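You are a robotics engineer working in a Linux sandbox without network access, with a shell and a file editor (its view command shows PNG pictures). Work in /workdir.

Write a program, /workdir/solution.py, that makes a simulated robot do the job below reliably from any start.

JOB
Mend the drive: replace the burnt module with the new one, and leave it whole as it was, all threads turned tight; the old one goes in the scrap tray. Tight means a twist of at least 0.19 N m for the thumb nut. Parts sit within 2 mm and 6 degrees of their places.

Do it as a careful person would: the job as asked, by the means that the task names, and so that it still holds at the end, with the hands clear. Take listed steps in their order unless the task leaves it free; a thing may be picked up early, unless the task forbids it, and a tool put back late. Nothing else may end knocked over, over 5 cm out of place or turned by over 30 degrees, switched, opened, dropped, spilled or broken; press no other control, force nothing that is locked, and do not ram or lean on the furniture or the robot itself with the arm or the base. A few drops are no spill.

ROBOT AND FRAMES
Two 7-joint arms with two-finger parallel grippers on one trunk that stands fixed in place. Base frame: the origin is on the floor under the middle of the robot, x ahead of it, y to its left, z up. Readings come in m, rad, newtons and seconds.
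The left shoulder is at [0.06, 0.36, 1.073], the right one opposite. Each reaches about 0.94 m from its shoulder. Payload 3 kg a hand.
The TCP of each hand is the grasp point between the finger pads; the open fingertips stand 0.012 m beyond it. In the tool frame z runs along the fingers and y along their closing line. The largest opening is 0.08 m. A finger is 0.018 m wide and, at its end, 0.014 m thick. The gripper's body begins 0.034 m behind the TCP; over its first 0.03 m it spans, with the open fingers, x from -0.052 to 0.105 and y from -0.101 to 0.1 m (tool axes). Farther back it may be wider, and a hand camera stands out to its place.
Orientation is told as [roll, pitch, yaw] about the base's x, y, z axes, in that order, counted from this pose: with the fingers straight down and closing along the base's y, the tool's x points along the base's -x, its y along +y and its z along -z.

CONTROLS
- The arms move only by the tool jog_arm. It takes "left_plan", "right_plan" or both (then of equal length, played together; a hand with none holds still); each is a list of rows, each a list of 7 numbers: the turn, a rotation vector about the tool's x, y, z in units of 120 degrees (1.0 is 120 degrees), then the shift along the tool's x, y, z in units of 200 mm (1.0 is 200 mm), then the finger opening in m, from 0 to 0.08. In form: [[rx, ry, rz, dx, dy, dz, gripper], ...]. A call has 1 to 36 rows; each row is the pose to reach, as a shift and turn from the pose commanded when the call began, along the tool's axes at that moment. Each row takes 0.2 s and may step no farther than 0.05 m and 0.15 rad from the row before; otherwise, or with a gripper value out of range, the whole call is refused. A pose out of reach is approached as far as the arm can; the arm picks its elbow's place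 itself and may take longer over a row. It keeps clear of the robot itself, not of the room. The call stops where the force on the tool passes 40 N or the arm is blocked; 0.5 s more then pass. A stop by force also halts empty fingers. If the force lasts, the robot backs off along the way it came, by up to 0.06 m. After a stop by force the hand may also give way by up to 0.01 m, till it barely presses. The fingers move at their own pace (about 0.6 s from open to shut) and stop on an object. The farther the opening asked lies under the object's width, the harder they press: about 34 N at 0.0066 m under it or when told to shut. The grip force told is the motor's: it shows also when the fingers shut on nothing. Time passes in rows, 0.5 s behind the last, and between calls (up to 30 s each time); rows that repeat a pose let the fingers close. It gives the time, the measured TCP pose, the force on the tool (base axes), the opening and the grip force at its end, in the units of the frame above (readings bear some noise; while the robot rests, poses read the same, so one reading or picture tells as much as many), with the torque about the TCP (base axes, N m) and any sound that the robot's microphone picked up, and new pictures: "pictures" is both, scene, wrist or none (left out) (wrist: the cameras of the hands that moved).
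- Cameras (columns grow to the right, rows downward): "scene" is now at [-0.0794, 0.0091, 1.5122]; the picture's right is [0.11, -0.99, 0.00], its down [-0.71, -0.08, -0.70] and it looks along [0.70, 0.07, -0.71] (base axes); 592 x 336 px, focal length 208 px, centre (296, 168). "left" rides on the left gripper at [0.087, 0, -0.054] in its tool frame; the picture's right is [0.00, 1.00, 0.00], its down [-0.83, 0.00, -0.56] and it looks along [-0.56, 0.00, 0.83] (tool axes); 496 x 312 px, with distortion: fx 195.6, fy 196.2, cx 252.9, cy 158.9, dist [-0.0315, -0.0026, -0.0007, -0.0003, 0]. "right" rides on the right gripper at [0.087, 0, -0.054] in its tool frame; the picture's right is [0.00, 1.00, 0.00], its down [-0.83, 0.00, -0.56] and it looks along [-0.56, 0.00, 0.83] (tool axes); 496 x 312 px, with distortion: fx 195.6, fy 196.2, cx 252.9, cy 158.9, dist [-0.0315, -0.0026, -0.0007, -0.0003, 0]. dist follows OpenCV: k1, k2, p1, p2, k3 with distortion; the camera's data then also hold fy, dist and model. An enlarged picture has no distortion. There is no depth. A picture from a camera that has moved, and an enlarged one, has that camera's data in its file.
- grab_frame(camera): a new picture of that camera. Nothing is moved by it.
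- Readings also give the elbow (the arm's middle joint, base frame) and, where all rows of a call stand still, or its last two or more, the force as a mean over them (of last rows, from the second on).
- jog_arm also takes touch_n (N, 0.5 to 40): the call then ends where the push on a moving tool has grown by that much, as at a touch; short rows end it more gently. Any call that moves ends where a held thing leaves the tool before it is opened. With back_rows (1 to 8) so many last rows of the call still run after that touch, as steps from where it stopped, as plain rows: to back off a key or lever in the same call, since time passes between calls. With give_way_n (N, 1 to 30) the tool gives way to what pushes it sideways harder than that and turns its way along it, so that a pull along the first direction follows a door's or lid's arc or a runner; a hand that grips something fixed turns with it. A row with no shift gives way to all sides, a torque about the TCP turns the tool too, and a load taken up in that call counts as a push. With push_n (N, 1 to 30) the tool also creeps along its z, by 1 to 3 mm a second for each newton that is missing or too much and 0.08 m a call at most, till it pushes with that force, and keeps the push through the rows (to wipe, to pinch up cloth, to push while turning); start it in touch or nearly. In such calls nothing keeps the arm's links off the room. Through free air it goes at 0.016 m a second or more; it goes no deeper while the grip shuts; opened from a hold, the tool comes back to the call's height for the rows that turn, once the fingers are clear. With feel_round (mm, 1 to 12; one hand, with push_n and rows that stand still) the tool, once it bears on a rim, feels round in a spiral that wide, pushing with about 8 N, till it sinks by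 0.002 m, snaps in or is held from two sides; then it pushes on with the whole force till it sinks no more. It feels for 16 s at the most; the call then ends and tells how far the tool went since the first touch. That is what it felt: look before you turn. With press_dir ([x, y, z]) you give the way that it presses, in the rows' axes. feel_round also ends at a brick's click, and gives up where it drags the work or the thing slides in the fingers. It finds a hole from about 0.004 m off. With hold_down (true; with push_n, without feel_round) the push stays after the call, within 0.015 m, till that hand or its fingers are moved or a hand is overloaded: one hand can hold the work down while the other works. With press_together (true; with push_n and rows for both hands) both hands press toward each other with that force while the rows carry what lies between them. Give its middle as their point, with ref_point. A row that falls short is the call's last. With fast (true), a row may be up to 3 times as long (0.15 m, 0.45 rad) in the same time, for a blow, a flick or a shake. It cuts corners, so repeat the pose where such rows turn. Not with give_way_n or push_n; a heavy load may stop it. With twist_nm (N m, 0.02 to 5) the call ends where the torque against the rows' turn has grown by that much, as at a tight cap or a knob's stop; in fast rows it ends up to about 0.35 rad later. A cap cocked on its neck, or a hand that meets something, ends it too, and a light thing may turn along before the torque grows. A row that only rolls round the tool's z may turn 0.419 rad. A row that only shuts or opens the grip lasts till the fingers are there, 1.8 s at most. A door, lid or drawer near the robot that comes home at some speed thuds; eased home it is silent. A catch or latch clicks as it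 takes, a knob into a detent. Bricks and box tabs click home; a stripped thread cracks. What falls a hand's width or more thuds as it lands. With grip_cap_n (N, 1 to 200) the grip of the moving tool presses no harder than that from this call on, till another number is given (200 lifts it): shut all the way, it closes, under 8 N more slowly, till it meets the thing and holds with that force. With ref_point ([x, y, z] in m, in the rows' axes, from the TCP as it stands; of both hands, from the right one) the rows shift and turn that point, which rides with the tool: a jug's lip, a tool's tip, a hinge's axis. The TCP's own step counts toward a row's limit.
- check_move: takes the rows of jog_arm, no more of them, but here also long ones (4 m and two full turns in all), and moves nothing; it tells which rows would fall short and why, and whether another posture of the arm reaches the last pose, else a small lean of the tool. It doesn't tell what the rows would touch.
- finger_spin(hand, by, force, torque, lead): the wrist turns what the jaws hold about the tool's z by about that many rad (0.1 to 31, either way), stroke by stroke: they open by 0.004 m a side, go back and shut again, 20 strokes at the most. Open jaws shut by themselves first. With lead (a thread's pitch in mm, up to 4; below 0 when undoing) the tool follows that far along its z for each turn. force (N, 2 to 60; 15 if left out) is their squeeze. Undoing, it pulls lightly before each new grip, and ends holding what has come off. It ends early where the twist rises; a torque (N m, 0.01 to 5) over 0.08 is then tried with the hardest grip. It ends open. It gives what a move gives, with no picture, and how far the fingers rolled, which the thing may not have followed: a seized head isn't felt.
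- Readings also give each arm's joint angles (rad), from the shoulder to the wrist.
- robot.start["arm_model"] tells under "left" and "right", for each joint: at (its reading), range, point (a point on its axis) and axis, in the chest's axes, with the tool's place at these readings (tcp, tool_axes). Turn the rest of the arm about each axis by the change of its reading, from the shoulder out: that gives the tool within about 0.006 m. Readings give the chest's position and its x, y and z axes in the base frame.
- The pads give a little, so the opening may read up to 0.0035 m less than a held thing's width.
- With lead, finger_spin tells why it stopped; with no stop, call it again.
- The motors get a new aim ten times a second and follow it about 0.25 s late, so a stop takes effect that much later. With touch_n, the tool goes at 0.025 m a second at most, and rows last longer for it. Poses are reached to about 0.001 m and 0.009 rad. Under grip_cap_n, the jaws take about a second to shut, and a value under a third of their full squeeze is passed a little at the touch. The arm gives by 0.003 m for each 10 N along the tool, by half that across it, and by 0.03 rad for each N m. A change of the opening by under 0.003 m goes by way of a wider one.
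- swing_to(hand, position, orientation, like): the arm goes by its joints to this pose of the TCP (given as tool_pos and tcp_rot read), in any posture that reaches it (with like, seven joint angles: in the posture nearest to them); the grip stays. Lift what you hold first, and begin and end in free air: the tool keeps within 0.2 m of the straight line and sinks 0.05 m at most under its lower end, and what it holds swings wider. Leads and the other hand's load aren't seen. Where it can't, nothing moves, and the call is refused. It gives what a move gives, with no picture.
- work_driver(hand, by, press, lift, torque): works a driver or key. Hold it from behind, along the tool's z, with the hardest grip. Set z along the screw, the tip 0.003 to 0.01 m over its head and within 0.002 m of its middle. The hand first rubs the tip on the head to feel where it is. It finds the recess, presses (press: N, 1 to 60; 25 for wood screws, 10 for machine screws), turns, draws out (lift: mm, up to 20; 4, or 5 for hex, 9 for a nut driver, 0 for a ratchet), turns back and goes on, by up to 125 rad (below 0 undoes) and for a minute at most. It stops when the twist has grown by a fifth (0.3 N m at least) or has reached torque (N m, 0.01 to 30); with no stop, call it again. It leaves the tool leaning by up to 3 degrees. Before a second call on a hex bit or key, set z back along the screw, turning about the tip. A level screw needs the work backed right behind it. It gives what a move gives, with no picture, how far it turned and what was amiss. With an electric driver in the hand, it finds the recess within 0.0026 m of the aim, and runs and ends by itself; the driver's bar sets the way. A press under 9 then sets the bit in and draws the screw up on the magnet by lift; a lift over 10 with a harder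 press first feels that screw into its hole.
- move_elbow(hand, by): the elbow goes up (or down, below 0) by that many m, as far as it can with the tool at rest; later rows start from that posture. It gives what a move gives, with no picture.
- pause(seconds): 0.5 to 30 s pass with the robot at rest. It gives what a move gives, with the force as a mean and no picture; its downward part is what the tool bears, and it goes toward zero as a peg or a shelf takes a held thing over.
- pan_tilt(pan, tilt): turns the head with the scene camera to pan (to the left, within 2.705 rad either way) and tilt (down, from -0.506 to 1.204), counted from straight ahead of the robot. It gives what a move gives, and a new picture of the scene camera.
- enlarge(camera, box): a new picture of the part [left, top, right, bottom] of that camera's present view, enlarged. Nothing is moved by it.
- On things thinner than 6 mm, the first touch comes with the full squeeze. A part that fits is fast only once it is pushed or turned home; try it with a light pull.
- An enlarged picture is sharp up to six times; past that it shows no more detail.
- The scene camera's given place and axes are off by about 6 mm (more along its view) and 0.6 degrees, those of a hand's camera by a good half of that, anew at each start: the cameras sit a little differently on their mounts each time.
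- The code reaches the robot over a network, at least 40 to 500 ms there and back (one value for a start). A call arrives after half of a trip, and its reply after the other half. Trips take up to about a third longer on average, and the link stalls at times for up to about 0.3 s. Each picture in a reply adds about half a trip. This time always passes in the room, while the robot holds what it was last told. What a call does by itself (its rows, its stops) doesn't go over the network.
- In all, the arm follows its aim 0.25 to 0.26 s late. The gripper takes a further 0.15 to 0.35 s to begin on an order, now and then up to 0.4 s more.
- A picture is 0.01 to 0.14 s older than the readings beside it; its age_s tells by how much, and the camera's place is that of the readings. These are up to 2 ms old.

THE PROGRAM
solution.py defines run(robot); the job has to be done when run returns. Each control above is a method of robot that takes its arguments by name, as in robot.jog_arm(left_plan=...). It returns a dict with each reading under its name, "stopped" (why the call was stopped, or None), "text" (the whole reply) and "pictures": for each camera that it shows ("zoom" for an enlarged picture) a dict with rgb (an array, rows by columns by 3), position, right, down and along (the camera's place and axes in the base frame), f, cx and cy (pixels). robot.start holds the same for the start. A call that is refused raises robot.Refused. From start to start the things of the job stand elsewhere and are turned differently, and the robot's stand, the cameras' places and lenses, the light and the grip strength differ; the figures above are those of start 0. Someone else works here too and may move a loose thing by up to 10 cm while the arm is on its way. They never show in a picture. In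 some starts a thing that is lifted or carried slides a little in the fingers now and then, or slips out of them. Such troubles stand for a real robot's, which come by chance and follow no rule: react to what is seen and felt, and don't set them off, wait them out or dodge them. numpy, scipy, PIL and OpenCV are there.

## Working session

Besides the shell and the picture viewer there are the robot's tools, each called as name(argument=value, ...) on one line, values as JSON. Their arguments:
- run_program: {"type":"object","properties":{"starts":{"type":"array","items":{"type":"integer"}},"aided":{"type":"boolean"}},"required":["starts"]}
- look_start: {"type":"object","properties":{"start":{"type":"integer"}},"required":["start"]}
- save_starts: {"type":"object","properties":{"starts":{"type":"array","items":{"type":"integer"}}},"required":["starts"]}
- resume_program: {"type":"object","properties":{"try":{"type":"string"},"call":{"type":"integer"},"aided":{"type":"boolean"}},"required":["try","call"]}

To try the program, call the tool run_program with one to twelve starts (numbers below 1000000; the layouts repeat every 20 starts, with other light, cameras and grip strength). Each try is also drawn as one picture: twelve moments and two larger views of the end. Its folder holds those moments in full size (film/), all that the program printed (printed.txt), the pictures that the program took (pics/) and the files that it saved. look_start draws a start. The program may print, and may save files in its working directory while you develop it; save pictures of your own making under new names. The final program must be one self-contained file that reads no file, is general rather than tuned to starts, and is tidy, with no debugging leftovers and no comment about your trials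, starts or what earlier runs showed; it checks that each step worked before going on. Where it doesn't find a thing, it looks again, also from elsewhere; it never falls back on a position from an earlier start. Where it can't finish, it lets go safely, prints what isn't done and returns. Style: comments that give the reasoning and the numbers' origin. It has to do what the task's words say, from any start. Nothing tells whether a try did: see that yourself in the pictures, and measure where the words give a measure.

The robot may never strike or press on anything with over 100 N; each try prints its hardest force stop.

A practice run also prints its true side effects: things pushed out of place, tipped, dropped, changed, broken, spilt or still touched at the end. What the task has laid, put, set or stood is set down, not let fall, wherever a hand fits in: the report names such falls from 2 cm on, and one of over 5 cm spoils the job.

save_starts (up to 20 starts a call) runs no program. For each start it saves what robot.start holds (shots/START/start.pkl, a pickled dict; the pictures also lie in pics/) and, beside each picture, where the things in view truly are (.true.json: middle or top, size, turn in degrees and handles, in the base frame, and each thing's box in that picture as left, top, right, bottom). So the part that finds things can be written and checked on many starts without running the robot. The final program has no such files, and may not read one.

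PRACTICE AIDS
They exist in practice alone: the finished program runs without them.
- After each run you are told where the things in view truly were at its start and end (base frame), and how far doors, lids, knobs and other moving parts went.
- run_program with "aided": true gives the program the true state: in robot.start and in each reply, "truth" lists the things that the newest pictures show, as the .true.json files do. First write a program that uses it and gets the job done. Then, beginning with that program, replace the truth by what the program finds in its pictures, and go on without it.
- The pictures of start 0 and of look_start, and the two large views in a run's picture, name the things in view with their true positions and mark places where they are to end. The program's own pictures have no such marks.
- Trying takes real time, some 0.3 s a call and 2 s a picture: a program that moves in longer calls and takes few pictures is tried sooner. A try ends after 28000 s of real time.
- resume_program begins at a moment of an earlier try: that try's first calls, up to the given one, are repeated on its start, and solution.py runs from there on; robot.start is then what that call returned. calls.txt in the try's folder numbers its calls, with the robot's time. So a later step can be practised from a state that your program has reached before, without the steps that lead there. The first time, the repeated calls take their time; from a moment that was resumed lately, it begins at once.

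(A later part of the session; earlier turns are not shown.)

```bash
cd /workdir; cat src/g_job.py
```

```text
# ---------------------------------------------------------------- the job

STROKE = 2 * WRIST_PLAY + 0.012  # three quarters of a turn, so that the pads meet flats again
PITCH = 1 * MM  # of the studs' thread, which is a little over six turns long
NUT_OPEN = 0.035
NUT_HOLD = 0.0205  # a light hold for running the nut, which lets it find its own axis
TIGHT = 0.38  # N m: 0.19 is asked, and the guard rubs with up to 0.18
BEAR_DOWN = 2.5 * MM  # some 8 N on the nut; under its own 13 N alone the drive would turn along


class Job(Scene):
    """The steps of the job. Each can be begun anew after a Trouble, from whatever state that left."""

    def __init__(self, robot):
        super().__init__(robot)
        self.dragged = np.zeros(3)  # how far the drive was slid
        self.tried = []  # tool poses of the grips tried on fallen parts

    # ------------------------------------------------------------ first look

    def find_bench(self):
        """Find the mat with the head's camera. Returns its near part's middle and the heading across it."""
        picture = self.robot.start["pictures"]["scene"]
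        for pan in (0.2, -0.3, 0.7, None):
            if self.bench.see_mat([View(picture, frame())]):
                near = self.bench.places[self.bench.mat & (length(self.bench.places[..., :2] - SHOULDER) < REACH)]
                if len(near):
                    sides = np.diff(self.bench.corners[:3], axis=0)
                    across = sides[np.argmin(length(sides))]
                    return near.mean(0), wrap(np.arctan2(across[1], across[0]), np.pi)
            if pan is not None:
                picture = self.robot.pan_tilt(pan=pan, tilt=0.8)["pictures"]["scene"]
        raise Trouble("the bench isn't found")

    def survey(self):
        """Look over the bench from high up until the drive, the tray and the new module are found."""
        middle, yaw = self.find_bench()
        wanted, views = (*self.supports, self.new), []
        for thing in wanted:
            thing.put(None)
        for ahead, aside, swing in ((-0.09, 0.14, 0), (-0.09, -0.12, 0), (-0.02, 0, 0.8), (-0.02, 0, -0.8), (0, -0.2, 0)):
            place = carry(standing(middle, yaw), (ahead, aside, 0.31))  # the leaflets are 0.27 m high
            self.go(raised(self.hand.pose, max(0, place[2] - self.hand.pose[2, 3])),
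                    tool(within_reach(place), yaw + swing), opening=WIDE)
            if not views:
                view = self.look()
                green = view.coloured("green") > 0
                if green.mean() > 0.05:
                    self.balance = MAT_RGB / np.median(view.rgb[green] * 255, 0)
            views.append(self.look())
            if len(views) < 2 or not self.bench.see_mat(views):
                continue
            for thing in wanted:
                fit = max((fit for view in views for fit in self.search(view, thing)), key=evidence, default=NO_FIT)
                if fit.share >= GLIMPSED:
                    thing.put(self.turned_as_before(thing, fit.pose))
            if all(thing.local is not None for thing in wanted if thing is not self.plate):
                return views
        raise Trouble("not found: " + ", ".join(thing.name for thing in wanted if thing.local is None))

    def calibrate(self, wide):
        """Fit the camera's mount and the drive's pose together, in pictures from all round the drive.

        Turning the hand tells the mount's shift from the drive's; moving it does so for their headings.
        """
        views = []
        for wrist, aside, height in ((0.4, 0.03, 0.16), (-1.3, -0.03, 0.14), (-3.0, 0.02, 0.15)):
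            heading = standing(self.drive.pose[:3, 3], bearing(self.drive.middle) + wrist)
            self.travel(tool(within_reach(carry(heading, (0, aside, height))), yaw_of(heading)))
            views.append(self.look_at(self.drive, 0.02))
        parts = [(member.shape, frame() if member is self.drive else member.local) for member in self.group(self.drive)]
        fits = [self.match([view], self.drive, [self.drive.pose], grid(*[spread(0.016, 0.002)] * 3), 2 * MM,
                           np.array([0.01, 0.01, 0.03, 3 * MM, 3 * MM, 3 * MM])) for view in views]
        if min(fit.share for fit in fits) < SEEN:
            raise Trouble("the drive isn't where it was seen")
        # Each picture alone puts the drive a little elsewhere: by the mount's shift, turned with the hand.
        rows = np.vstack([np.hstack([np.eye(3)[:, :2], -view.pose[:3, :3]]) for view in views])
        seen = np.concatenate([fit.pose[:3, 3] - self.drive.pose[:3, 3] for fit in fits])
        solved = np.linalg.lstsq(rows, seen, rcond=None)[0]
        pose = standing(self.drive.pose[:3, 3] + (*solved[:2], 0), yaw_of(fits[0].pose))
        for group in (views, views + wide):
            mount = self.mount @ frame(solved[2:]) if group is views else views[0].mount
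            for view in group:
                view.mount, view.others = mount, []
            pose = refine(group, parts, pose, LEVEL, slack=2 * MM, mount_freedom=MOUNT).pose
        if any(refine([view], parts, pose, 0 * LEVEL).share < 0.85 * fit.share for view, fit in zip(views, fits)):
            raise Trouble("the pictures of the drive don't agree")
        self.mount = views[0].mount
        self.drive.put(pose)
        return views

    def get_bearings(self):
        Hand(self.robot, "right").move(tool((0.35, -0.40, 1.15), 0))  # out of the left arm's way
        wide = self.survey()
        close = self.calibrate(wide)
        for thing in (self.tray, self.plate, self.new):
            for view in wide:
                self.notice(thing, view)
        self.bench.see_mat(wide + close)
        self.bench.see_strangers(wide + close, self.bodies())

    # ------------------------------------------------------------ taking and setting down

    def find_drive(self, view=None):
        """Measure the drive from where the hand is. False if it had to be searched for."""
        if self.spot(self.drive, view):
            return True
        self.seek(self.drive)
        return False

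    def locate(self, thing, goal):
        """Measure a part from right above it, or search for it."""
        for _ in range(3):
            if thing.lost:
                break
            self.hover(thing, yaw_of(thing.pose @ self.best_grip(thing, goal)))
            view = self.look_at(thing.carrier or thing)
            if thing.carrier is not self.drive or self.find_drive(view):
                if self.spot(thing, view):
                    return
                break
        self.seek(thing)

    def is_on_drive(self, thing):
        return np.all(np.abs(carry(inv(self.drive.pose), thing.middle)[:2]) < self.drive.size[:2] / 2 + 0.01)

    def way_out(self, thing, pose):
        """For a module between the studs, the level direction out to the side of the tool pose; else zero."""
        x, y, z = carry(inv(self.drive.pose), thing.middle)
        if thing not in (self.burnt, self.new) or abs(x) > 0.012 or abs(y) > 0.025 or z > 0.045:
            return np.zeros(3)
        return self.drive.pose[:3, 1] * np.sign(carry(inv(self.drive.pose) @ pose, (0, 0, -0.05))[1])

    def best_grip(self, thing, goal):
        cloud, relief = hand_cloud(thing.width + 0.01), self.bench.relief(self.bodies(but=[thing]), 0)
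        return min(thing.grips, key=lambda grip: sum(self.awkwardness(pose @ grip, cloud, relief)
                                                     for pose in (thing.pose, goal) if pose is not None))

    def loose_grip(self, thing):
        """A free grip, with its width, on a part that lies anyhow: a new one that is firm and rights the part."""
        options, cloud, relief = [], hand_cloud(thing.width + 0.012), self.bench.relief([], 0)
        for grip, width, area in thing.loose_grips():
            pose = thing.pose @ grip
            if self.bench.headroom(relief, carry(pose, cloud)) > 1.5 * MM:
                lever = length((carry(pose, (0, 0, 0.006)) - thing.middle)[:2])
                again = sum(np.all(np.array(apart(pose, other)) < (0.01, 20 * DEG)) for other in self.tried)
                cost = (thing.rest(grip)[0] + 20 * MM ** 2 / area + 10 * lever + 0.1 * (np.pi - tilt_of(pose))
                        + self.awkwardness(pose, cloud, relief) + 0.6 * again)
                options.append((cost, grip, width))
        for margin in (2.5 * MM, MM, 0):
            for _, grip, width in sorted(options, key=lambda option: option[0]):
                if self.is_free(thing.pose @ grip, width + 0.012, margin):
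                    self.tried.append(thing.pose @ grip)
                    return grip, width
        raise Trouble(f"there is no room for the fingers round the {thing.name}")

    def shut_on(self, thing, grip, width):
        self.hand.grip(0.0)
        if abs(self.hand.gap + 0.001 - width) > 0.003:  # the pads give about 1 mm
            raise Trouble(f"the fingers didn't close on the {thing.name}")
        self.grasped = self.hand.gap
        thing.put(self.hand.pose @ inv(grip), self.hand)

    def take(self, thing, grip, width):
        """Shut the fingers on a part with the tool at grip, and lift it clear."""
        target = thing.pose @ grip
        above = thing.shape.highest(thing.pose) + 0.019 - target[2, 3]  # the fingertips 5 mm over its top
        out = self.way_out(thing, target)  # the fingers pass the studs by 2 mm only, so they come from the side
        self.travel(frame(0.03 * out) @ raised(target, above + 0.01), width + (0.010 if out.any() else 0.014))
        thing.lose()  # should it not end in the fingers, they may have pushed it
        self.settle(frame(0.004 * out) @ raised(target, above))
        if self.touch(target, 10, step=4 * MM) > 3 * MM:
            raise Trouble(f"the fingers met something on the way to the {thing.name}")
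        if apart(self.hand.pose, target)[0] > 0.7 * MM:
            self.settle(target)
        if thing in self.nuts and tilt_of(target) > 175 * DEG:
            self.find_flats(WRIST_MIDDLE)
        self.shut_on(thing, grip, width)
        self.lift()
        self.inspect_load()

    def pick(self, thing, goal=None):
        """Take a part from wherever it is, with a grip that also suits the goal pose.

        One that has fallen is first stood up on the mat, in up to three moves. Scrap is taken as it lies.
        """
        for _ in range(5):
            self.locate(thing, goal)
            grip = self.best_grip(thing, goal)
            if thing.carrier is self.drive or (tilt_of(thing.pose) < 4 * DEG
                                               and self.is_free(thing.pose @ grip, thing.width + 0.01)):
                return self.take(thing, grip, thing.width)
            self.take(thing, *self.loose_grip(thing))
            if thing.is_scrap:
                return None
            self.park()
        raise Trouble(f"the {thing.name} can't be stood up")

    def lift(self):
        """Straight up, just clear of the ground or else off the studs; a module leaves between them."""
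        thing, start = self.held, self.hand.pose
        out, on_drive, height = self.way_out(thing, start), self.is_on_drive(thing), SPARE + 0.003
        if on_drive and thing not in (self.burnt, self.new):
            height += BENCH + STUD_TOP * MM - thing.shape.lowest(thing.pose)
        # The drive would come along at some 12 N. A stop or two may be only rubbing on the studs.
        if all(self.touch(raised(start, height), 8, step=5 * MM) < -3 * MM for _ in range(3)):
            self.go(start, step=0.005)
            self.release(self.drive if on_drive else None)
            raise Trouble(f"the {thing.name} doesn't come free")
        if out.any():
            self.go(frame(0.01 * out) @ raised(start, height), frame(0.06 * out) @ raised(start, height), step=0.015)

    def release(self, carrier=None):
        thing, start = self.held, self.hand.pose
        thing.put(thing.pose, carrier)
        out = self.way_out(thing, start)
        self.hand.grip(min(WIDE, self.hand.gap + 0.011))
        self.go(frame(0.004 * out) @ raised(start, 0.012), frame(0.012 * out) @ raised(start, 0.03), step=0.01)

    def over(self, place):
        """The tool pose in which the load touches the place, a frame on its support."""
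        grip = inv(self.held.local)
        return place @ self.held.rest(grip)[1] @ grip

    def set_down(self, place, carrier=None):
        """Lower the load until it stands on the place, and let go."""
        thing, target = self.held, self.over(place)
        distance, angle = apart(self.hand.pose, raised(target, SPARE))
        if distance > 0.015 or angle > 3 * DEG:
            self.travel(raised(target, SPARE))
        if self.touch(raised(target, -4 * MM), 5) > 8 * MM:
            raise Trouble(f"something is in the way under the {thing.name}")
        settled = place @ thing.rest(inv(thing.local))[2]
        thing.put(frame((self.hand.pose - target)[:3, 3] * (1, 1, 0)) @ settled, self.hand)
        self.release(carrier)
        if tilt_of(settled) > DEG or apart(settled, self.hand.pose @ inv(target) @ place)[1] > 3 * DEG:
            thing.lose()

    def parking_place(self):
        """A place for the load on free mat nearby, with room for the hand and away from the edge."""
        thing, bench, over = self.held, self.bench, self.over(frame())
        relief, cloud = bench.relief(self.bodies(), 6 * MM), hand_cloud(min(WIDE, thing.width + 0.02))
        room = bench.distance(bench.mat & (relief < BENCH + MM))
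        radius = max(thing.size[0] / 2, 0.034)  # the open fingers need that much round a small part
        wanted = radius + (0.015 if tilt_of(over) > 155 * DEG else 0.1)  # and a leaning hand much more
        cost = (length(bench.places - self.hand.pose[:3, 3] * (1, 1, 0) - UP * BENCH)
                + 6 * np.maximum(0, wanted - room) + 2 * np.maximum(0, 0.1 - bench.distance(bench.top))
                + 30 * np.maximum(0, length(bench.places[..., :2] - SHOULDER) - REACH + 0.02))
        cost = np.where(room > radius, cost, np.inf)[::5, ::5]
        nearest = [k for k in np.argsort(cost, axis=None)[:120] if np.isfinite(cost.flat[k])]
        if not nearest:
            raise Trouble(f"there is no room to set the {thing.name} down")
        yaw = yaw_of(self.hand.pose) - yaw_of(over)
        options = [(cost.flat[k], standing(bench.places[::5, ::5].reshape(-1, 3)[k], yaw + swing))
                   for k in nearest for swing in np.arange(8) * np.pi / 4]
        return min(options, key=lambda option: option[0] + self.awkwardness(option[1] @ over, cloud, relief))[1]

    def park(self):
        place = self.parking_place()
        try:
            self.travel(raised(self.over(place), SPARE + 0.004))
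            self.inspect_load()
            self.set_down(place)
        except Trouble:
            self.bench.mat &= length(self.bench.places - place[:3, 3]) > 0.03
            raise

    # ------------------------------------------------------------ the parts' ways
< truncated lines 269-318 >
... cloud, relief = hand_cloud(self.hand.gap), self.bench.relief(self.bodies(), 0)
        seat = min((thing.seat @ turn(UP * flip) for flip in (0, np.pi)),
                   key=lambda s: self.awkwardness(self.drive.pose @ s @ inv(thing.local), cloud, relief)
                   + 0.2 * apart(s, thing.seat)[1] / np.pi)  # the same way round as it was, if the arm can

        def seated():
            return self.drive.pose @ seat @ inv(thing.local)

        mouth = 4 * MM if is_module else STUD_TOP * MM - seat[2, 3]  # where it first meets socket or studs
        if is_module:
            self.travel(backed(seated(), 0.06, mouth + SPARE))
            self.inspect_load()
            self.check_hold()
            self.go(backed(seated(), 0.008, mouth + 0.009), step=0.015)
        else:
            self.travel(raised(seated(), mouth + SPARE + 0.002))
        for miss in ((0, 0), (0, 0), (1, 0), (-1, 0), (0, 1), (0, -1)):
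            self.line_up(lambda: raised(seated(), mouth + 0.004))
            self.check_hold()
            target = frame(self.drive.pose[:3, :2] @ miss * MM) @ seated()
            if any(miss):
                self.settle(raised(target, mouth + 0.004))
            short = self.touch(raised(target, max(mouth - 0.005, 0)), 10, step=1.5 * MM)
            if short < 2 * MM and not is_module:
                short = self.touch(target, 12, step=4 * MM)
            if short < 2 * MM:
                self.touch(raised(target, -1.5 * MM), 6, step=MM)
                break
            self.go(raised(self.hand.pose, target[2, 3] + mouth + 0.006 - self.hand.pose[2, 3]), step=0.005)
        else:
            raise Trouble(f"the {thing.name} doesn't go down to its place")
        thing.put(self.drive.pose @ seat, self.hand)
        self.release(self.drive)
        self.hover(thing, yaw_of(self.hand.pose))
        self.check_seated(thing)

    def check_hold(self):
        """A load that has slid far is better set down and taken anew."""
        distance, angle = min((apart(inv(self.held.local), grip) for grip in self.held.grips), key=lambda gap: gap[1])
        if distance > 0.007 or angle > 8 * DEG:
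            raise Trouble(f"the {self.held.name} has slid in the fingers")

    def check_seated(self, thing):
        view = self.look_at(self.drive)
        if not self.find_drive(view):
            view = self.look_at(self.drive)
        if not self.spot(thing, view):
            raise Trouble(f"the {thing.name} isn't seen in its place")
        distance, angle = apart(thing.local, thing.seat)
        if distance > 1.9 * MM or abs(wrap(angle, np.pi)) > 5 * DEG:
            raise Trouble(f"the {thing.name} sits {distance / MM:.1f} mm off its place")

    # ------------------------------------------------------------ the nuts

    def slide_drive(self, way):
        """Take the whole drive by its stack and slide it along the mat."""
        fan = self.layers[1]
        cloud, relief = hand_cloud(WIDE), self.bench.relief([], 0)
        grip = min((grip @ turn((0, lean, 0)) for grip in fan.grips for lean in (0, -0.17, 0.17)),
                   key=lambda grip: self.awkwardness(fan.pose @ grip, cloud, relief))
        self.hover(self.drive, yaw_of(fan.pose @ grip))
        if not self.find_drive():
            raise Trouble("the drive was moved")
        target = raised(fan.pose @ grip, 0.001)
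        short = max(0, stretch_of(target) - 0.8)  # the wide fingers make up for what the arm lacks
        target[:2, 3] -= short * (target[:2, 3] - SHOULDER) / length(target[:2, 3] - SHOULDER)
        self.travel(raised(target, 0.04), WIDE)
        self.settle(raised(target, 0.028))
        if self.touch(target, 10, step=4 * MM) > 3 * MM:
            raise Trouble("the fingers met something on the way to the drive")
        self.hand.grip(0.0)
        start, before = self.hand.pose, self.drive.pose
        self.go(raised(start, 0.002), frame(way) @ raised(start, 0.002), frame(way) @ start, step=0.003)
        self.drive.put(frame((self.hand.pose - start)[:3, 3] * (1, 1, 0)) @ before)
        self.dragged += (self.drive.pose - before)[:3, 3]
        self.hand.grip(0.07)
        self.go(raised(self.hand.pose, 0.045), step=0.015)
        self.hover(self.drive, yaw_of(self.hand.pose))
        self.find_drive()

    def bring_within_reach(self):
        """Turning a nut needs the hand upright over it, which a stretched arm can't do."""
        far = max((carry(self.drive.pose, nut.seat[:3, 3])[:2] - SHOULDER for nut in self.nuts), key=length)
        if length(far) > REACH + 0.008:
            self.slide_drive(-np.array([*far, 0]) * (1 - (REACH - 0.002) / length(far)))

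    def slide_back(self):
        """Leave the drive within 2 cm of where it stood; the last bit may be beyond the arm."""
        if length(self.dragged) > 0.03:
            self.slide_drive(self.dragged * (0.02 / length(self.dragged) - 1))

    def nut_grip(self, nut, wrist):
        """The tool pose at the nut, on its flats, with the last joint as near to that angle as they allow."""
        yaw = bearing(nut.middle) + wrist
        return tool(carry(nut.pose, nut.grips[0][:3, 3]), yaw + wrap(yaw_of(nut.pose) - yaw, np.pi / 4))

    def find_flats(self, wrist):
        """Across its corners the nut is 1.5 mm wider, and the hold is unsteady; roll towards that wrist angle then."""
        self.hand.grip(NUT_HOLD)
        if self.hand.gap > 0.0246:
            self.hand.roll(np.copysign(np.pi / 8, wrap(wrist_of(self.hand.pose) - wrist)), NUT_OPEN)

    def straddle(self, nut, wrist):
        """Bring the open fingers round a nut on its stud. False if none is seen there from any side."""
        for heading in (wrist, WRIST_MIDDLE, 2 * WRIST_MIDDLE - wrist, wrist):
            self.bring_within_reach()
            self.travel(raised(self.nut_grip(nut, heading), 0.04), 0.06)
            view = self.look_at(self.drive)
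            if self.find_drive(view) and self.nut_height(nut, view) is not None:
                break
        else:
            nut.lose()
            return False
        target = self.nut_grip(nut, wrist)
        if heading != wrist:
            self.travel(raised(target, 0.04))
        self.go(raised(target, 0.016), opening=NUT_OPEN + 0.003)
        self.settle(raised(target, 0.016))
        if self.touch(target, 10, step=4 * MM) > 3 * MM:
            raise Trouble(f"the fingers met something on the way to the {nut.name}")
        self.settle(target)
        return True

    def unscrew(self, nut):
        """Undo a nut stroke by stroke until a light pull lifts it, and set it aside."""
        if nut.carrier is not self.drive or not self.straddle(nut, WRIST_MIDDLE - WRIST_PLAY):
            return self.set_aside(nut)
        self.find_flats(WRIST_MIDDLE - WRIST_PLAY)
        turns_left = 6.2 - (nut.local[2, 3] - nut.seat[2, 3]) / PITCH
        for stroke in range(15):
            if self.hand.roll(-STROKE, NUT_HOLD if stroke else 0.0, PITCH):  # the first one breaks it loose
                raise Trouble(f"the {nut.name} doesn't turn")
            turns_left -= STROKE / (2 * np.pi)
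            if turns_left < 0:
                on_thread = self.hand.pose
                if not self.hand.move(raised(on_thread, 5 * MM), step=MM, touch_n=3.5):
                    break
                self.hand.move(on_thread)
            self.hand.roll(STROKE, NUT_OPEN)
        else:
            raise Trouble(f"the {nut.name} doesn't come off")
        self.shut_on(nut, nut.grips[0], nut.width)
        self.lift()
        self.inspect_load()
        return self.park()

    def start_nut(self, nut):
        """Set a nut on its stud and turn it until the thread has taken it."""
        self.bring_within_reach()
        self.pick(nut)
        stud = nut.seat[:3, 3] * (1, 1, 0) + UP * STUD_TOP * MM

        def over_stud(height):
            tip = carry(self.drive.pose, stud) + UP * height
            upright = tool((0, 0, 0), bearing(tip) + WRIST_MIDDLE + WRIST_PLAY)
            return frame(tip - carry(upright, nut.local[:3, 3])) @ upright

        self.travel(over_stud(SPARE + 0.002))
        self.line_up(lambda: over_stud(0.004))
        if length(nut.local[:2, 3]) > 3.5 * MM or nut.local[2, 3] > 0.022 or np.pi - tilt_of(nut.local) > 4 * DEG:
            raise Trouble(f"the {nut.name} has slid in the fingers")
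        # Over the stud it sinks by 4 mm. If it bears on the tip instead, the hand feels round for the hole.
        if self.touch(over_stud(-0.006), 5, step=1.5 * MM) > 4 * MM:
            self.hand.grip(0.0, push_n=5, feel_round=3)
            self.check_load()
        if (self.hand.pose - over_stud(-0.006))[2, 3] > 4 * MM:
            raise Trouble(f"the {nut.name} doesn't go onto its stud")
        axis = [float(nut.local[0, 3]), 0.0, 0.0]
        self.hand.roll(STROKE, 0.0, step=0.3, push_n=4, ref_point=axis)
        self.check_load()
        nut.put(standing([*carry(self.drive.pose, stud)[:2], nut.pose[2, 3]], yaw_of(self.hand.pose)), self.drive)
        self.hand.roll(-STROKE, NUT_OPEN, ref_point=axis)

    def screw_on(self, nut):
        """Run a nut down until it meets the guard."""
        if nut.carrier is not self.drive or not self.straddle(nut, WRIST_MIDDLE + WRIST_PLAY):
            self.start_nut(nut)
        stops = low_strokes = 0
        for _ in range(18):
            view = self.look_at(self.drive)
            height = self.nut_height(nut, view) if self.find_drive(view) else None
            if height is None:
                raise Trouble(f"the {nut.name} isn't seen on its stud")
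            low_strokes += height < 1.5 * MM
            if (low_strokes and stops) or low_strokes > 4:
                return
            if stops > 1:
                self.unscrew(nut)
                raise Trouble(f"the {nut.name} was cocked")
            target = tool(carry(nut.pose, nut.grips[0][:3, 3]), yaw_of(self.hand.pose))
            if apart(self.hand.pose, target)[0] > 0.8 * MM:
                self.go(target)
            self.hand.grip(NUT_HOLD)
            start = self.hand.wrist
            options = {"push_n": 4, "step": 0.3} if height > 5.6 * MM else {"twist_nm": 0.12, "pitch": PITCH}
            stops = stops + 1 if self.hand.roll(STROKE, NUT_HOLD, **options) else 0
            nut.put(standing(nut.pose[:3, 3], yaw_of(self.hand.pose)), self.drive)
            flats = np.clip(round((start - self.hand.wrist) / (np.pi / 4)), 0, 6)
            self.hand.roll(-flats * np.pi / 4, NUT_OPEN)
        raise Trouble(f"the {nut.name} doesn't run down")

    def wring(self):
        """Turn in small steps until the nut sets the full twist against the resting hand. False at the wrist's end.

        The twist rises evenly over the last half radian. Eight steps at over 0.28 N m are more than that
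        takes, so by then pads or drive are giving way, at well over the twist that is asked.
        """
        twists = [0.0]
        while self.hand.wrist > WRIST_MIDDLE - WRIST_PLAY:
            if self.hand.roll(0.12 if len(twists) > 1 and twists[-1] < 0.22 else 0.045, 0.0, PITCH) or len(twists) > 80:
                raise Trouble("the hand can't turn the nut")
            twists.append(self.hand.twist)
            if np.mean(twists[-2:]) > TIGHT or twists[-1] > TIGHT + 0.08 or sum(twist > 0.28 for twist in twists) > 7:
                return True
        return False

    def tighten(self, nut):
        near = apart(self.hand.pose, self.nut_grip(nut, wrist_of(self.hand.pose)))[0] < 3 * MM
        if not near and not self.straddle(nut, WRIST_MIDDLE + WRIST_PLAY):
            raise Trouble(f"the {nut.name} isn't seen on its stud")
        for _ in range(3):
            self.find_flats(WRIST_MIDDLE)
            self.hand.grip(0.0)
            self.hand.advance(BEAR_DOWN)
            tight = self.wring()
            self.hand.advance(-BEAR_DOWN)
            nut.put(standing(nut.pose[:3, 3], yaw_of(self.hand.pose)), self.drive)
            if tight:
                self.hand.grip(NUT_OPEN)
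                return self.go(raised(self.hand.pose, 0.03), step=0.01)
            self.hand.roll(-STROKE, NUT_OPEN)
        raise Trouble(f"the {nut.name} doesn't get tight")

    # ------------------------------------------------------------ all of it

    def recover(self):
        """Empty the hand and get it clear, whatever it was doing."""
        self.check_load()
        if self.held:
            if self.is_on_drive(self.held) and self.held.pose[2, 3] < BENCH + STUD_TOP * MM + 0.005:
                self.lift()
            self.park()
        else:
            self.hand.grip(min(WIDE, max(self.hand.gap + 0.01, NUT_OPEN)))
            self.go(raised(self.hand.pose, 0.03), step=0.008)

    def attempt(self, action, *arguments, tries=8):
        for left in reversed(range(tries)):
            try:
                if left < tries - 1:
                    self.recover()
                return action(*arguments)
            except (Trouble, self.robot.Refused) as trouble:
                if not left:
                    raise Trouble(trouble) from trouble
                print(f"Trying again, as {trouble}.")

    def finish(self):
        """Check the whole once more."""
        self.hover(self.drive, bearing(self.drive.middle) - 0.5)
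        self.check_seated(self.layers[-1])
        view = self.look_at(self.drive)
        for nut in self.nuts:
            height = self.nut_height(nut, view)
            if height is None or height > 1.5 * MM:
                raise Trouble(f"the {nut.name} isn't seen down on the guard")

    def withdraw(self):
        self.travel(tool(within_reach([*(self.hand.pose[:2, 3] + SHOULDER) / 2 + (0.15, 0), BENCH + 0.3]), 0), WIDE)

    def steps(self):
        return [("find the things", self.get_bearings),
                *((f"take the {nut.name} off", self.unscrew, nut) for nut in self.nuts),
                *((f"lift the {part.name} off", self.set_aside, part) for part in reversed(self.layers)),
                ("scrap the burnt module", self.scrap, self.burnt),
                *((f"fit the {part.name}", self.fit, part) for part in (self.new, *self.layers)),
                *((f"screw the {nut.name} on", self.screw_on, nut) for nut in self.nuts),
                *((f"tighten the {nut.name}", self.tighten, nut) for nut in reversed(self.nuts)),
                ("slide the drive back", self.slide_back),
                ("check the drive", self.finish)]


def run(robot):
    job = Job(robot)
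    steps = job.steps()
    try:
        while steps:
            job.attempt(*steps[0][1:])
            steps.pop(0)
    except Trouble as trouble:
        print(f"Stopped, as {trouble}. Not done: " + "; ".join(step[0] for step in steps))
    try:
        if steps:
            job.attempt(job.recover, tries=2)
        job.attempt(job.withdraw, tries=2)
    except Trouble:
        print("The hand can't be taken clear.")
    if not steps:
        print("The drive is mended, both nuts are tight and the burnt module lies in the scrap tray.")
```

```bash
cd /workdir; sed -n 265,322p src/g_job.py; cat src/d_hand.py
```

```text
            self.bench.mat &= length(self.bench.places - place[:3, 3]) > 0.03
            raise

    # ------------------------------------------------------------ the parts' ways

    def set_aside(self, thing):
        self.pick(thing)
        self.park()

    def scrap(self, thing):
        """Lay the burnt module flat in the middle of the tray."""
        self.pick(thing)
        for _ in range(3):
            cloud, relief = hand_cloud(thing.width + 0.012), self.bench.relief(self.bodies(), 2 * MM)
            over = self.over(frame())
            place = min((standing(UP * 4 * MM, yaw) for yaw in np.arange(24) * 15 * DEG),
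                        key=lambda place: self.awkwardness(self.tray.pose @ place @ over, cloud, relief))
            if thing.rest(inv(thing.local))[0] > 0.5 or not self.is_free(self.tray.pose @ place @ over, self.hand.gap):
                raise Trouble(f"the {thing.name} can't be laid in the tray from this grip")
            self.travel(raised(self.tray.pose @ place @ over, 0.04))
            expected = self.tray.pose
            if not self.spot(self.tray):
                self.seek(self.tray)
            elif apart(expected, self.tray.pose)[0] < 0.015:
                break
        else:
            raise Trouble("the tray doesn't stay put")
        self.inspect_load()
        self.set_down(self.tray.pose @ place, self.tray)
        self.locate(thing, None)
        if not self.is_in_tray(thing):
            raise Trouble(f"the {thing.name} isn't in the tray")

    def is_in_tray(self, thing):
        x, y, z = carry(inv(self.tray.pose), thing.middle)
        return abs(x) < 0.04 and abs(y) < 0.03 and z < 0.022

    def line_up(self, aim):
        """Bring the load to the tool pose aim(), as measured anew from there in pictures of load and drive."""
        for _ in range(4):
            before = aim()
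            if not self.inspect_load():
                raise Trouble(f"the {self.held.name} isn't seen in the fingers")
            if not self.find_drive():
                raise Trouble("the drive was moved")
            self.settle(aim())
            if apart(before, aim())[0] < 2 * MM:
                return

    def fit(self, thing):
        """Lower a layer over the studs, or the new module into its socket."""
        is_module = thing is self.new
        self.pick(thing, self.drive.pose @ thing.seat)
        cloud, relief = hand_cloud(self.hand.gap), self.bench.relief(self.bodies(), 0)
        seat = min((thing.seat @ turn(UP * flip) for flip in (0, np.pi)),
                   key=lambda s: self.awkwardness(self.drive.pose @ s @ inv(thing.local), cloud, relief)
                   + 0.2 * apart(s, thing.seat)[1] / np.pi)  # the same way round as it was, if the arm can

# ---------------------------------------------------------------- the hand

WIDE = 0.08
SHOULDER = np.array([0.06, 0.36])
REACH = 0.78  # with the fingers down the left arm is stretched at 0.805 m from its shoulder
WRIST_MIDDLE = -0.75  # the last joint runs from -3.65 to 2.08 rad
WRIST_PLAY = 2.35  # a stroke from -3.1 to 1.6 rad is six of the nut's eight flats
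FINGERS_DOWN = turn((0, np.pi, 0))


class Trouble(Exception):
    """A step went wrong; it may be tried again."""


def tool(position, yaw, lean=0.0, slope=0.0):
    """A tool pose with the fingers down. The camera trails the heading; lean tips the hand towards it.

    slope is that of the closing line.
    """
    return standing(position, yaw) @ turn((slope, 0, 0)) @ FINGERS_DOWN @ turn((0, -lean, 0))


def backed(pose, back, up):
    """The tool pose drawn back, level, to its camera's side, and raised."""
    yaw = yaw_of(pose)
    return frame((-back * np.cos(yaw), -back * np.sin(yaw), up)) @ pose


def bearing(position):
    """The heading at which the last joint reads zero; it was read off the arm at several places."""
    return np.arctan2(position[1] - SHOULDER[1], position[0] - SHOULDER[0]) - 0.06


def wrist_of(pose):
    return WRIST_MIDDLE + wrap(yaw_of(pose) - bearing(pose[:3, 3]) - WRIST_MIDDLE)


def stretch_of(pose):
    """How far out from the shoulder the wrist is, some 0.2 m behind the TCP."""
    return length(carry(pose, (0, 0, -0.2))[:2] - SHOULDER)


def within_reach(position):
    out = np.array(position[:2]) - SHOULDER
    return np.array([*(SHOULDER + out * min(1, REACH / length(out))), position[2]])


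class Hand:
    """One arm's moves and readings."""

    def __init__(self, robot, side):
        self.robot, self.side, self.opening = robot, side, WIDE
        self.read(robot.start)

    def read(self, reply):
        axes = Rotation.from_euler("xyz", reply[self.side + "_tcp_rot"]).as_matrix()
        self.pose = frame(reply[self.side + "_tool_pos"], axes) @ FINGERS_DOWN
        self.gap = reply[self.side + "_finger_gap"]
        self.wrist = reply[self.side + "_joint angles"][6]
        self.twist = reply[self.side + "_torque"][2]  # what a nut sets against being tightened

    def play(self, rows, **options):
        """Run rows of (turn in rad, shift in m, opening). Returns why they were stopped, if so."""
        plan = [[float(value) for value in (*np.divide(spin, 120 * DEG), *np.divide(shift, 0.2), opening)]
                for spin, shift, opening in rows]
        reply = self.robot.jog_arm(**{self.side + "_plan": plan}, **options)
        self.read(reply)
        self.opening = rows[-1][2]
        return reply["stopped"]

    def way(self, path, step, angle):
        """Poses from the present one (left out) through those of the path, at most step and angle apart."""
        poses, wrist = [], self.wrist - WRIST_MIDDLE
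        for start, end in zip((self.pose, *path), path):
            swing = wrap(yaw_of(end) - yaw_of(start))
            wrist += swing + bearing(start[:3, 3]) - bearing(end[:3, 3])
            if abs(swing) > 0.5:  # the long way round, if the last joint's range asks for it
                swing, wrist = swing + wrap(wrist) - wrist, wrap(wrist)
            first, last = (turn(-UP * yaw_of(pose)) @ frame(axes=pose[:3, :3]) for pose in (start, end))
            tip, shift = rotvec_of(inv(first) @ last), end[:3, 3] - start[:3, 3]
            count = int(np.ceil(max(length(shift) / step, np.hypot(swing, length(tip)) / angle, 1)))
            poses += [standing(start[:3, 3] + share * shift, yaw_of(start) + share * swing) @ first @ turn(share * tip)
                      for share in np.arange(1, count + 1) / count]
        return poses

    def move(self, *path, opening=None, step=0.04, **options):
        """Go through the poses, counting from the measured pose. Returns why it was stopped, if so."""
        opening = self.opening if opening is None else opening
        poses = self.way(path, step, 0.12)
        while poses:
            rows = []
            while poses and len(rows) < 36 and (not rows or length(rows[-1][0]) < 2.8):
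                aim = poses.pop(0)
                ahead = inv(self.pose) @ aim
                rows.append((rotvec_of(ahead), ahead[:3, 3], opening))
            stopped = self.play(rows, **options)
            distance, angle = apart(self.pose, aim)
            if stopped or distance > 0.009 or angle > 0.1:
                return stopped or "the pose is out of reach"
            poses = poses and self.way(poses[:1], step, 0.12) + poses[1:]
        return None

    def grip(self, opening, **options):
        return self.play([((0, 0, 0), (0, 0, 0), opening)], **options)

    def advance(self, way):
        """Along the fingers, counted from the commanded pose: against something firm that makes a push."""
        return self.play([((0, 0, 0), UP * way, self.opening)])

    def roll(self, angle, opening, pitch=0.0, step=0.41, **options):
        """Set the fingers, then roll about them (clockwise from above), following a thread of that pitch."""
        count = max(1, int(np.ceil(abs(angle) / step)))
        angles = np.linspace(0, angle, count + 1)[0 if opening != self.opening else 1:]
        return self.play([(UP * part, UP * part * pitch / (2 * np.pi), opening) for part in angles], **options)
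```

```bash
cd /workdir; cat src/a_geom.py src/b_shapes.py
```

```text
"""Mend the motor drive with the left arm.

Order of work: both thumb nuts off, guard, fan and heat sink lifted from the studs and set aside,
the burnt module into the scrap tray, the new one into the socket, the stack back on, both nuts tight.

Everything is found by fitting the things' edges to pictures of the hand's camera. That camera is first
calibrated on the drive, since it sits some mm off its told place and the holes leave only 0.5 mm.
"""
from collections import namedtuple
from functools import lru_cache

import cv2
import numpy as np
from scipy.spatial.transform import Rotation

MM = 0.001
DEG = np.pi / 180
UP = np.array([0.0, 0.0, 1.0])
BENCH = 0.740  # height of the mat, as the fingertips touch it


# ---------------------------------------------------------------- frames (4 x 4 matrices)

def frame(position=(0, 0, 0), axes=None):
    pose = np.eye(4)
    pose[:3, 3] = position
    if axes is not None:
        pose[:3, :3] = axes
    return pose


def turn(rotvec):
    return frame(axes=Rotation.from_rotvec(rotvec).as_matrix())


def standing(position, yaw):
    return frame(position) @ turn(UP * yaw)


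def raised(pose, by):
    return frame(UP * by) @ pose


def carry(pose, points):
    return np.asarray(points) @ pose[:3, :3].T + pose[:3, 3]


def inv(pose):
    return frame(-pose[:3, :3].T @ pose[:3, 3], pose[:3, :3].T)


def rotvec_of(pose):
    return Rotation.from_matrix(pose[:3, :3]).as_rotvec()


def yaw_of(pose):
    """The heading, taken from the y axis so that it also holds for a leaning tool."""
    return np.arctan2(-pose[0, 1], pose[1, 1])


def tilt_of(pose):
    return np.arccos(np.clip(pose[2, 2], -1, 1))


def wrap(angle, period=2 * np.pi):
    return (angle + period / 2) % period - period / 2


def length(vectors):
    return np.linalg.norm(vectors, axis=-1)


def apart(first, second):
    """Distance and angle between two poses."""
    return length(first[:3, 3] - second[:3, 3]), length(rotvec_of(inv(first) @ second))


def grid(xs, ys, zs):
    return np.stack(np.meshgrid(xs, ys, zs, indexing="ij"), -1).reshape(-1, 3)


def spread(reach, step):
    """Even steps from -reach to reach, with zero among them."""
    count = int(round(reach / step))
    return np.arange(-count, count + 1) * step


# ---------------------------------------------------------------- shapes

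class Shape:
    """A rigid thing as blocks and posts, with the edges that a camera sees on it.

    It is described in mm from the middle of its foot, and kept in m.
    """

    def __init__(self, step=1.5):
        self.step = step  # spacing of the points along an edge
        self.solids = np.zeros((0, 7))  # middle, half size, 1 for a post
        self.points = np.zeros((0, 3))
        self.tangents = np.zeros((0, 3))

    def edge(self, points, tangents):
        self.points = np.vstack([self.points, points * MM])
        self.tangents = np.vstack([self.tangents, np.broadcast_to(tangents, points.shape)])

    def line(self, start, end):
        start, run = np.array(start, float), np.subtract(end, start)
        count = int(length(run) / self.step)
        if count > 1:  # the corners are left out, as they are rounded
            self.edge(start + np.outer(np.arange(1, count) / count, run), run / length(run))

    def rect(self, x, y, z, dx, dy, corner=0.0):
        for side in (-0.5, 0.5):
            self.line((x - dx / 2 + corner, y + side * dy, z), (x + dx / 2 - corner, y + side * dy, z))
            self.line((x + side * dx, y - dy / 2 + corner, z), (x + side * dx, y + dy / 2 - corner, z))

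    def ring(self, x, y, z, diameter):
        angle = np.linspace(0, 2 * np.pi, max(12, int(np.pi * diameter / self.step)), False)
        out = np.stack([np.cos(angle), np.sin(angle), 0 * angle], 1)
        self.edge((x, y, z) + out * diameter / 2, np.cross(UP, out))

    def solid(self, x, y, low, high, dx, dy, is_post=0):
        row = np.array([x, y, (low + high) / 2, dx / 2, dy / 2, (high - low) / 2]) * MM
        self.solids = np.vstack([self.solids, [*row, is_post]])

    def block(self, x, y, low, high, dx, dy, rounding=0.0):
        self.solid(x, y, low, high, dx, dy)
        self.rect(x, y, low + rounding, dx, dy)
        self.rect(x, y, high, dx, dy)
        for cx, cy, _ in grid([x - dx / 2, x + dx / 2], [y - dy / 2, y + dy / 2], [0]):
            self.line((cx, cy, low), (cx, cy, high))

    def post(self, x, y, low, high, diameter):
        self.solid(x, y, low, high, diameter, diameter, 1)
        self.ring(x, y, low, diameter)
        self.ring(x, y, high, diameter)

    def walls(self, low, high, dx, dy, thickness):
        for side in (-0.5, 0.5):
            self.solid(side * (dx - thickness), 0, low, high, thickness, dy)
            self.solid(0, side * (dy - thickness), low, high, dx, thickness)

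    def hulls(self, pose):
        """For each solid, points in the base frame that enclose it."""
        angle = np.arange(12) * np.pi / 6
        circles = np.vstack([np.stack([np.cos(angle), np.sin(angle), 0 * angle + z], 1) for z in (-1, 1)])
        cube = grid([-1, 1], [-1, 1], [-1, 1])
        return [carry(pose, solid[:3] + solid[3:6] * (circles if solid[6] else cube)) for solid in self.solids]

    def outline(self, pose, eye):
        """Edge points and their directions in the base frame, with the posts' sides as seen from eye."""
        points, tangents = [self.points], [self.tangents]
        local_eye = carry(inv(pose), eye)
        for x, y, z, radius, _, half, _ in self.solids[self.solids[:, 6] > 0]:
            towards = local_eye[:2] - (x, y)
            aside = np.arccos(min(1.0, radius / length(towards)))
            heights = z + spread(half, self.step * MM)[1:-1]
            for angle in np.arctan2(towards[1], towards[0]) + np.array([-aside, aside]):
                points.append(grid([x + radius * np.cos(angle)], [y + radius * np.sin(angle)], heights))
                tangents.append(np.tile(UP, (len(heights), 1)))
        return carry(pose, np.vstack(points)), np.vstack(tangents) @ pose[:3, :3].T

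    def lowest(self, pose):
        return min(hull[:, 2].min() for hull in self.hulls(pose))

    def highest(self, pose):
        return max(hull[:, 2].max() for hull in self.hulls(pose))

    def hides(self, pose, points, eye, margin=-0.3 * MM):
        """Which of the points the thing hides from eye. It is taken a little smaller, lest it hide its own edges."""
        start = carry(inv(pose), points)[:, None]
        run = carry(inv(pose), eye) - start
        run = np.where(np.abs(run) < 1e-9, 1e-9, run)
        start = start - self.solids[:, :3]
        half = self.solids[:, 3:6] + margin
        first, second = (-half - start) / run, (half - start) / run
        enter, leave = np.minimum(first, second).max(-1), np.maximum(first, second).min(-1)
        square = (run[..., :2] ** 2).sum(-1)
        middle = -(start[..., :2] * run[..., :2]).sum(-1) / square
        chord = middle ** 2 - ((start[..., :2] ** 2).sum(-1) - half[:, 0] ** 2) / square
        chord = np.where(self.solids[:, 6] > 0, np.sign(chord) * np.sqrt(np.abs(chord)), np.inf)
        enter, leave = np.maximum(enter, middle - chord), np.minimum(leave, middle + chord)
        return (np.minimum(leave, 1) > np.maximum(enter, 0)).any(1)


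# All sizes below were measured in close pictures of the parts, from several sides.
STUD_X = 36  # the two studs stand this far from the drive's middle
STUD_TOP = 93.5
BOARD_TOP = 20


def drive_shape():
    shape = Shape(2.5)
    shape.block(0, 0, 0, 17.3, 150, 110)
    shape.solid(0, 0, 17, BOARD_TOP, 142, 102)
    shape.rect(0, 0, BOARD_TOP, 142, 102)
    shape.step = 1.5
    for side in (-1, 1):
        shape.post(STUD_X * side, 0, BOARD_TOP, STUD_TOP - 0.7, 6)  # the tip is chamfered
        shape.post(61, 34.2 * side, BOARD_TOP, 37.1, 13.7)  # capacitor
        shape.ring(61, 34.2 * side, 37.1, 9.9)
    shape.walls(BOARD_TOP, 23.8, 47.3, 39.3, 2)  # socket
    for z in (BOARD_TOP, 23.8):
        shape.rect(0, 0, z, 47.3, 39.3)
        shape.rect(0, 0, z, 43.3, 35.3)
    shape.block(-63.3, 24.8, BOARD_TOP, 32.2, 11.7, 40.5)  # terminal block
    for screw in (-1.5, -0.5, 0.5, 1.5):
        shape.ring(-63.3, 24.8 + screw * 10.1, 32.2, 4.6)
    return shape


def module_shape():
    shape = Shape()
    shape.block(0, 0, 0, 12.4, 39.5, 31.7, 0.3)  # 40 x 32, less its rounded edges
    shape.block(0, 0, 12.4, 14, 34, 26)
    return shape


def layer_shape(height, dx=50, dy=50):
    """A square layer of the stack with its two lugs."""
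    shape = Shape()
    shape.block(0, 0, 0, height, dx, dy)
    for side in (-1, 1):
        shape.post(STUD_X * side, 0, 0, height, 16)
        shape.solid(27 * side, 0, 0, height, 8, 12)
        for z in (0, height):
            shape.ring(STUD_X * side, 0, z, 6.7)
    return shape


def sink_shape():
    shape = layer_shape(24, dx=51)
    shape.step = 4
    for fin in range(-4, 5):
        for side in (-0.5, 0.5):
            shape.line((5 * fin + side, -25, 24), (5 * fin + side, 25, 24))
    return shape


def fan_shape():
    shape = layer_shape(15)
    for z in (0, 15):
        shape.ring(0, 0, z, 47.1)
    shape.ring(0, 0, 14.8, 19.2)
    return shape


def guard_shape():
    shape = layer_shape(10, 50.3, 50.3)
    for z in (0, 10):
        shape.rect(0, 0, z, 44, 44)
    shape.step = 4
    for bar in range(-3, 4):
        for side in (-1.05, 1.05):
            shape.line((-22, 6 * bar + side, 10), (22, 6 * bar + side, 10))
    return shape


def nut_shape():
    shape = Shape()
    shape.post(0, 0, 5.4, 15, 26)
    shape.post(0, 0, 0, 5.4, 13)
    for z in (0, 15):
        shape.ring(0, 0, z, 6.4)
    return shape


def tray_shape():
    shape = Shape(3)
    shape.solid(0, 0, 0, 4, 108, 88)
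    shape.walls(2, 24.5, 110, 90, 2.4)
    for z, inset in ((1.5, 1), (24.5, 0), (24.5, 2.3), (4, 2.8)):  # rounded foot, rim, and floor
        shape.rect(0, 0, z, 110 - 2 * inset, 90 - 2 * inset, corner=7)
    return shape


def plate_shape():
    shape = Shape(2.5)
    shape.block(0, 0, 0, 8, 69.5, 59.5, 0.5)
    return shape


def fingers_shape(gap):
    """The fingers and their links in the tool's frame, as they hide things from the camera."""
    shape = Shape()
    for side in (-1, 1):
        shape.solid(0, side * (gap / MM / 2 + 7.5), -8, 12.5, 18, 14)
        shape.solid(0, side * (gap / MM / 2 + 19), -36, -6, 22, 24)
    return shape


@lru_cache(maxsize=16)
def hand_cloud(gap):
    """Points on the underside of the whole hand, in the tool's frame."""
    inner = gap / MM / 2
    fingers = grid(spread(9, 3), inner + np.linspace(0, 14, 6), [12, 4, -4, -12])
    links = np.vstack([grid(spread(9, 3), [inner + 14 + out], [-out]) for out in range(2, 34, 3)])
    body = grid(spread(20, 4), np.arange(0, 102, 4), [-34.5])
    back_box = grid(np.arange(-52, -20, 4), np.arange(0, 17, 4), [-45])
    camera = grid(np.arange(21, 106, 4), np.arange(0, 25, 4), [-49])
    wrist = grid(spread(56, 8), np.arange(0, 57, 8), [-110, -180, -250])
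    half = np.vstack([fingers, links, body, back_box, camera, wrist]) * MM
    return np.vstack([half, half * (1, -1, 1)])
```

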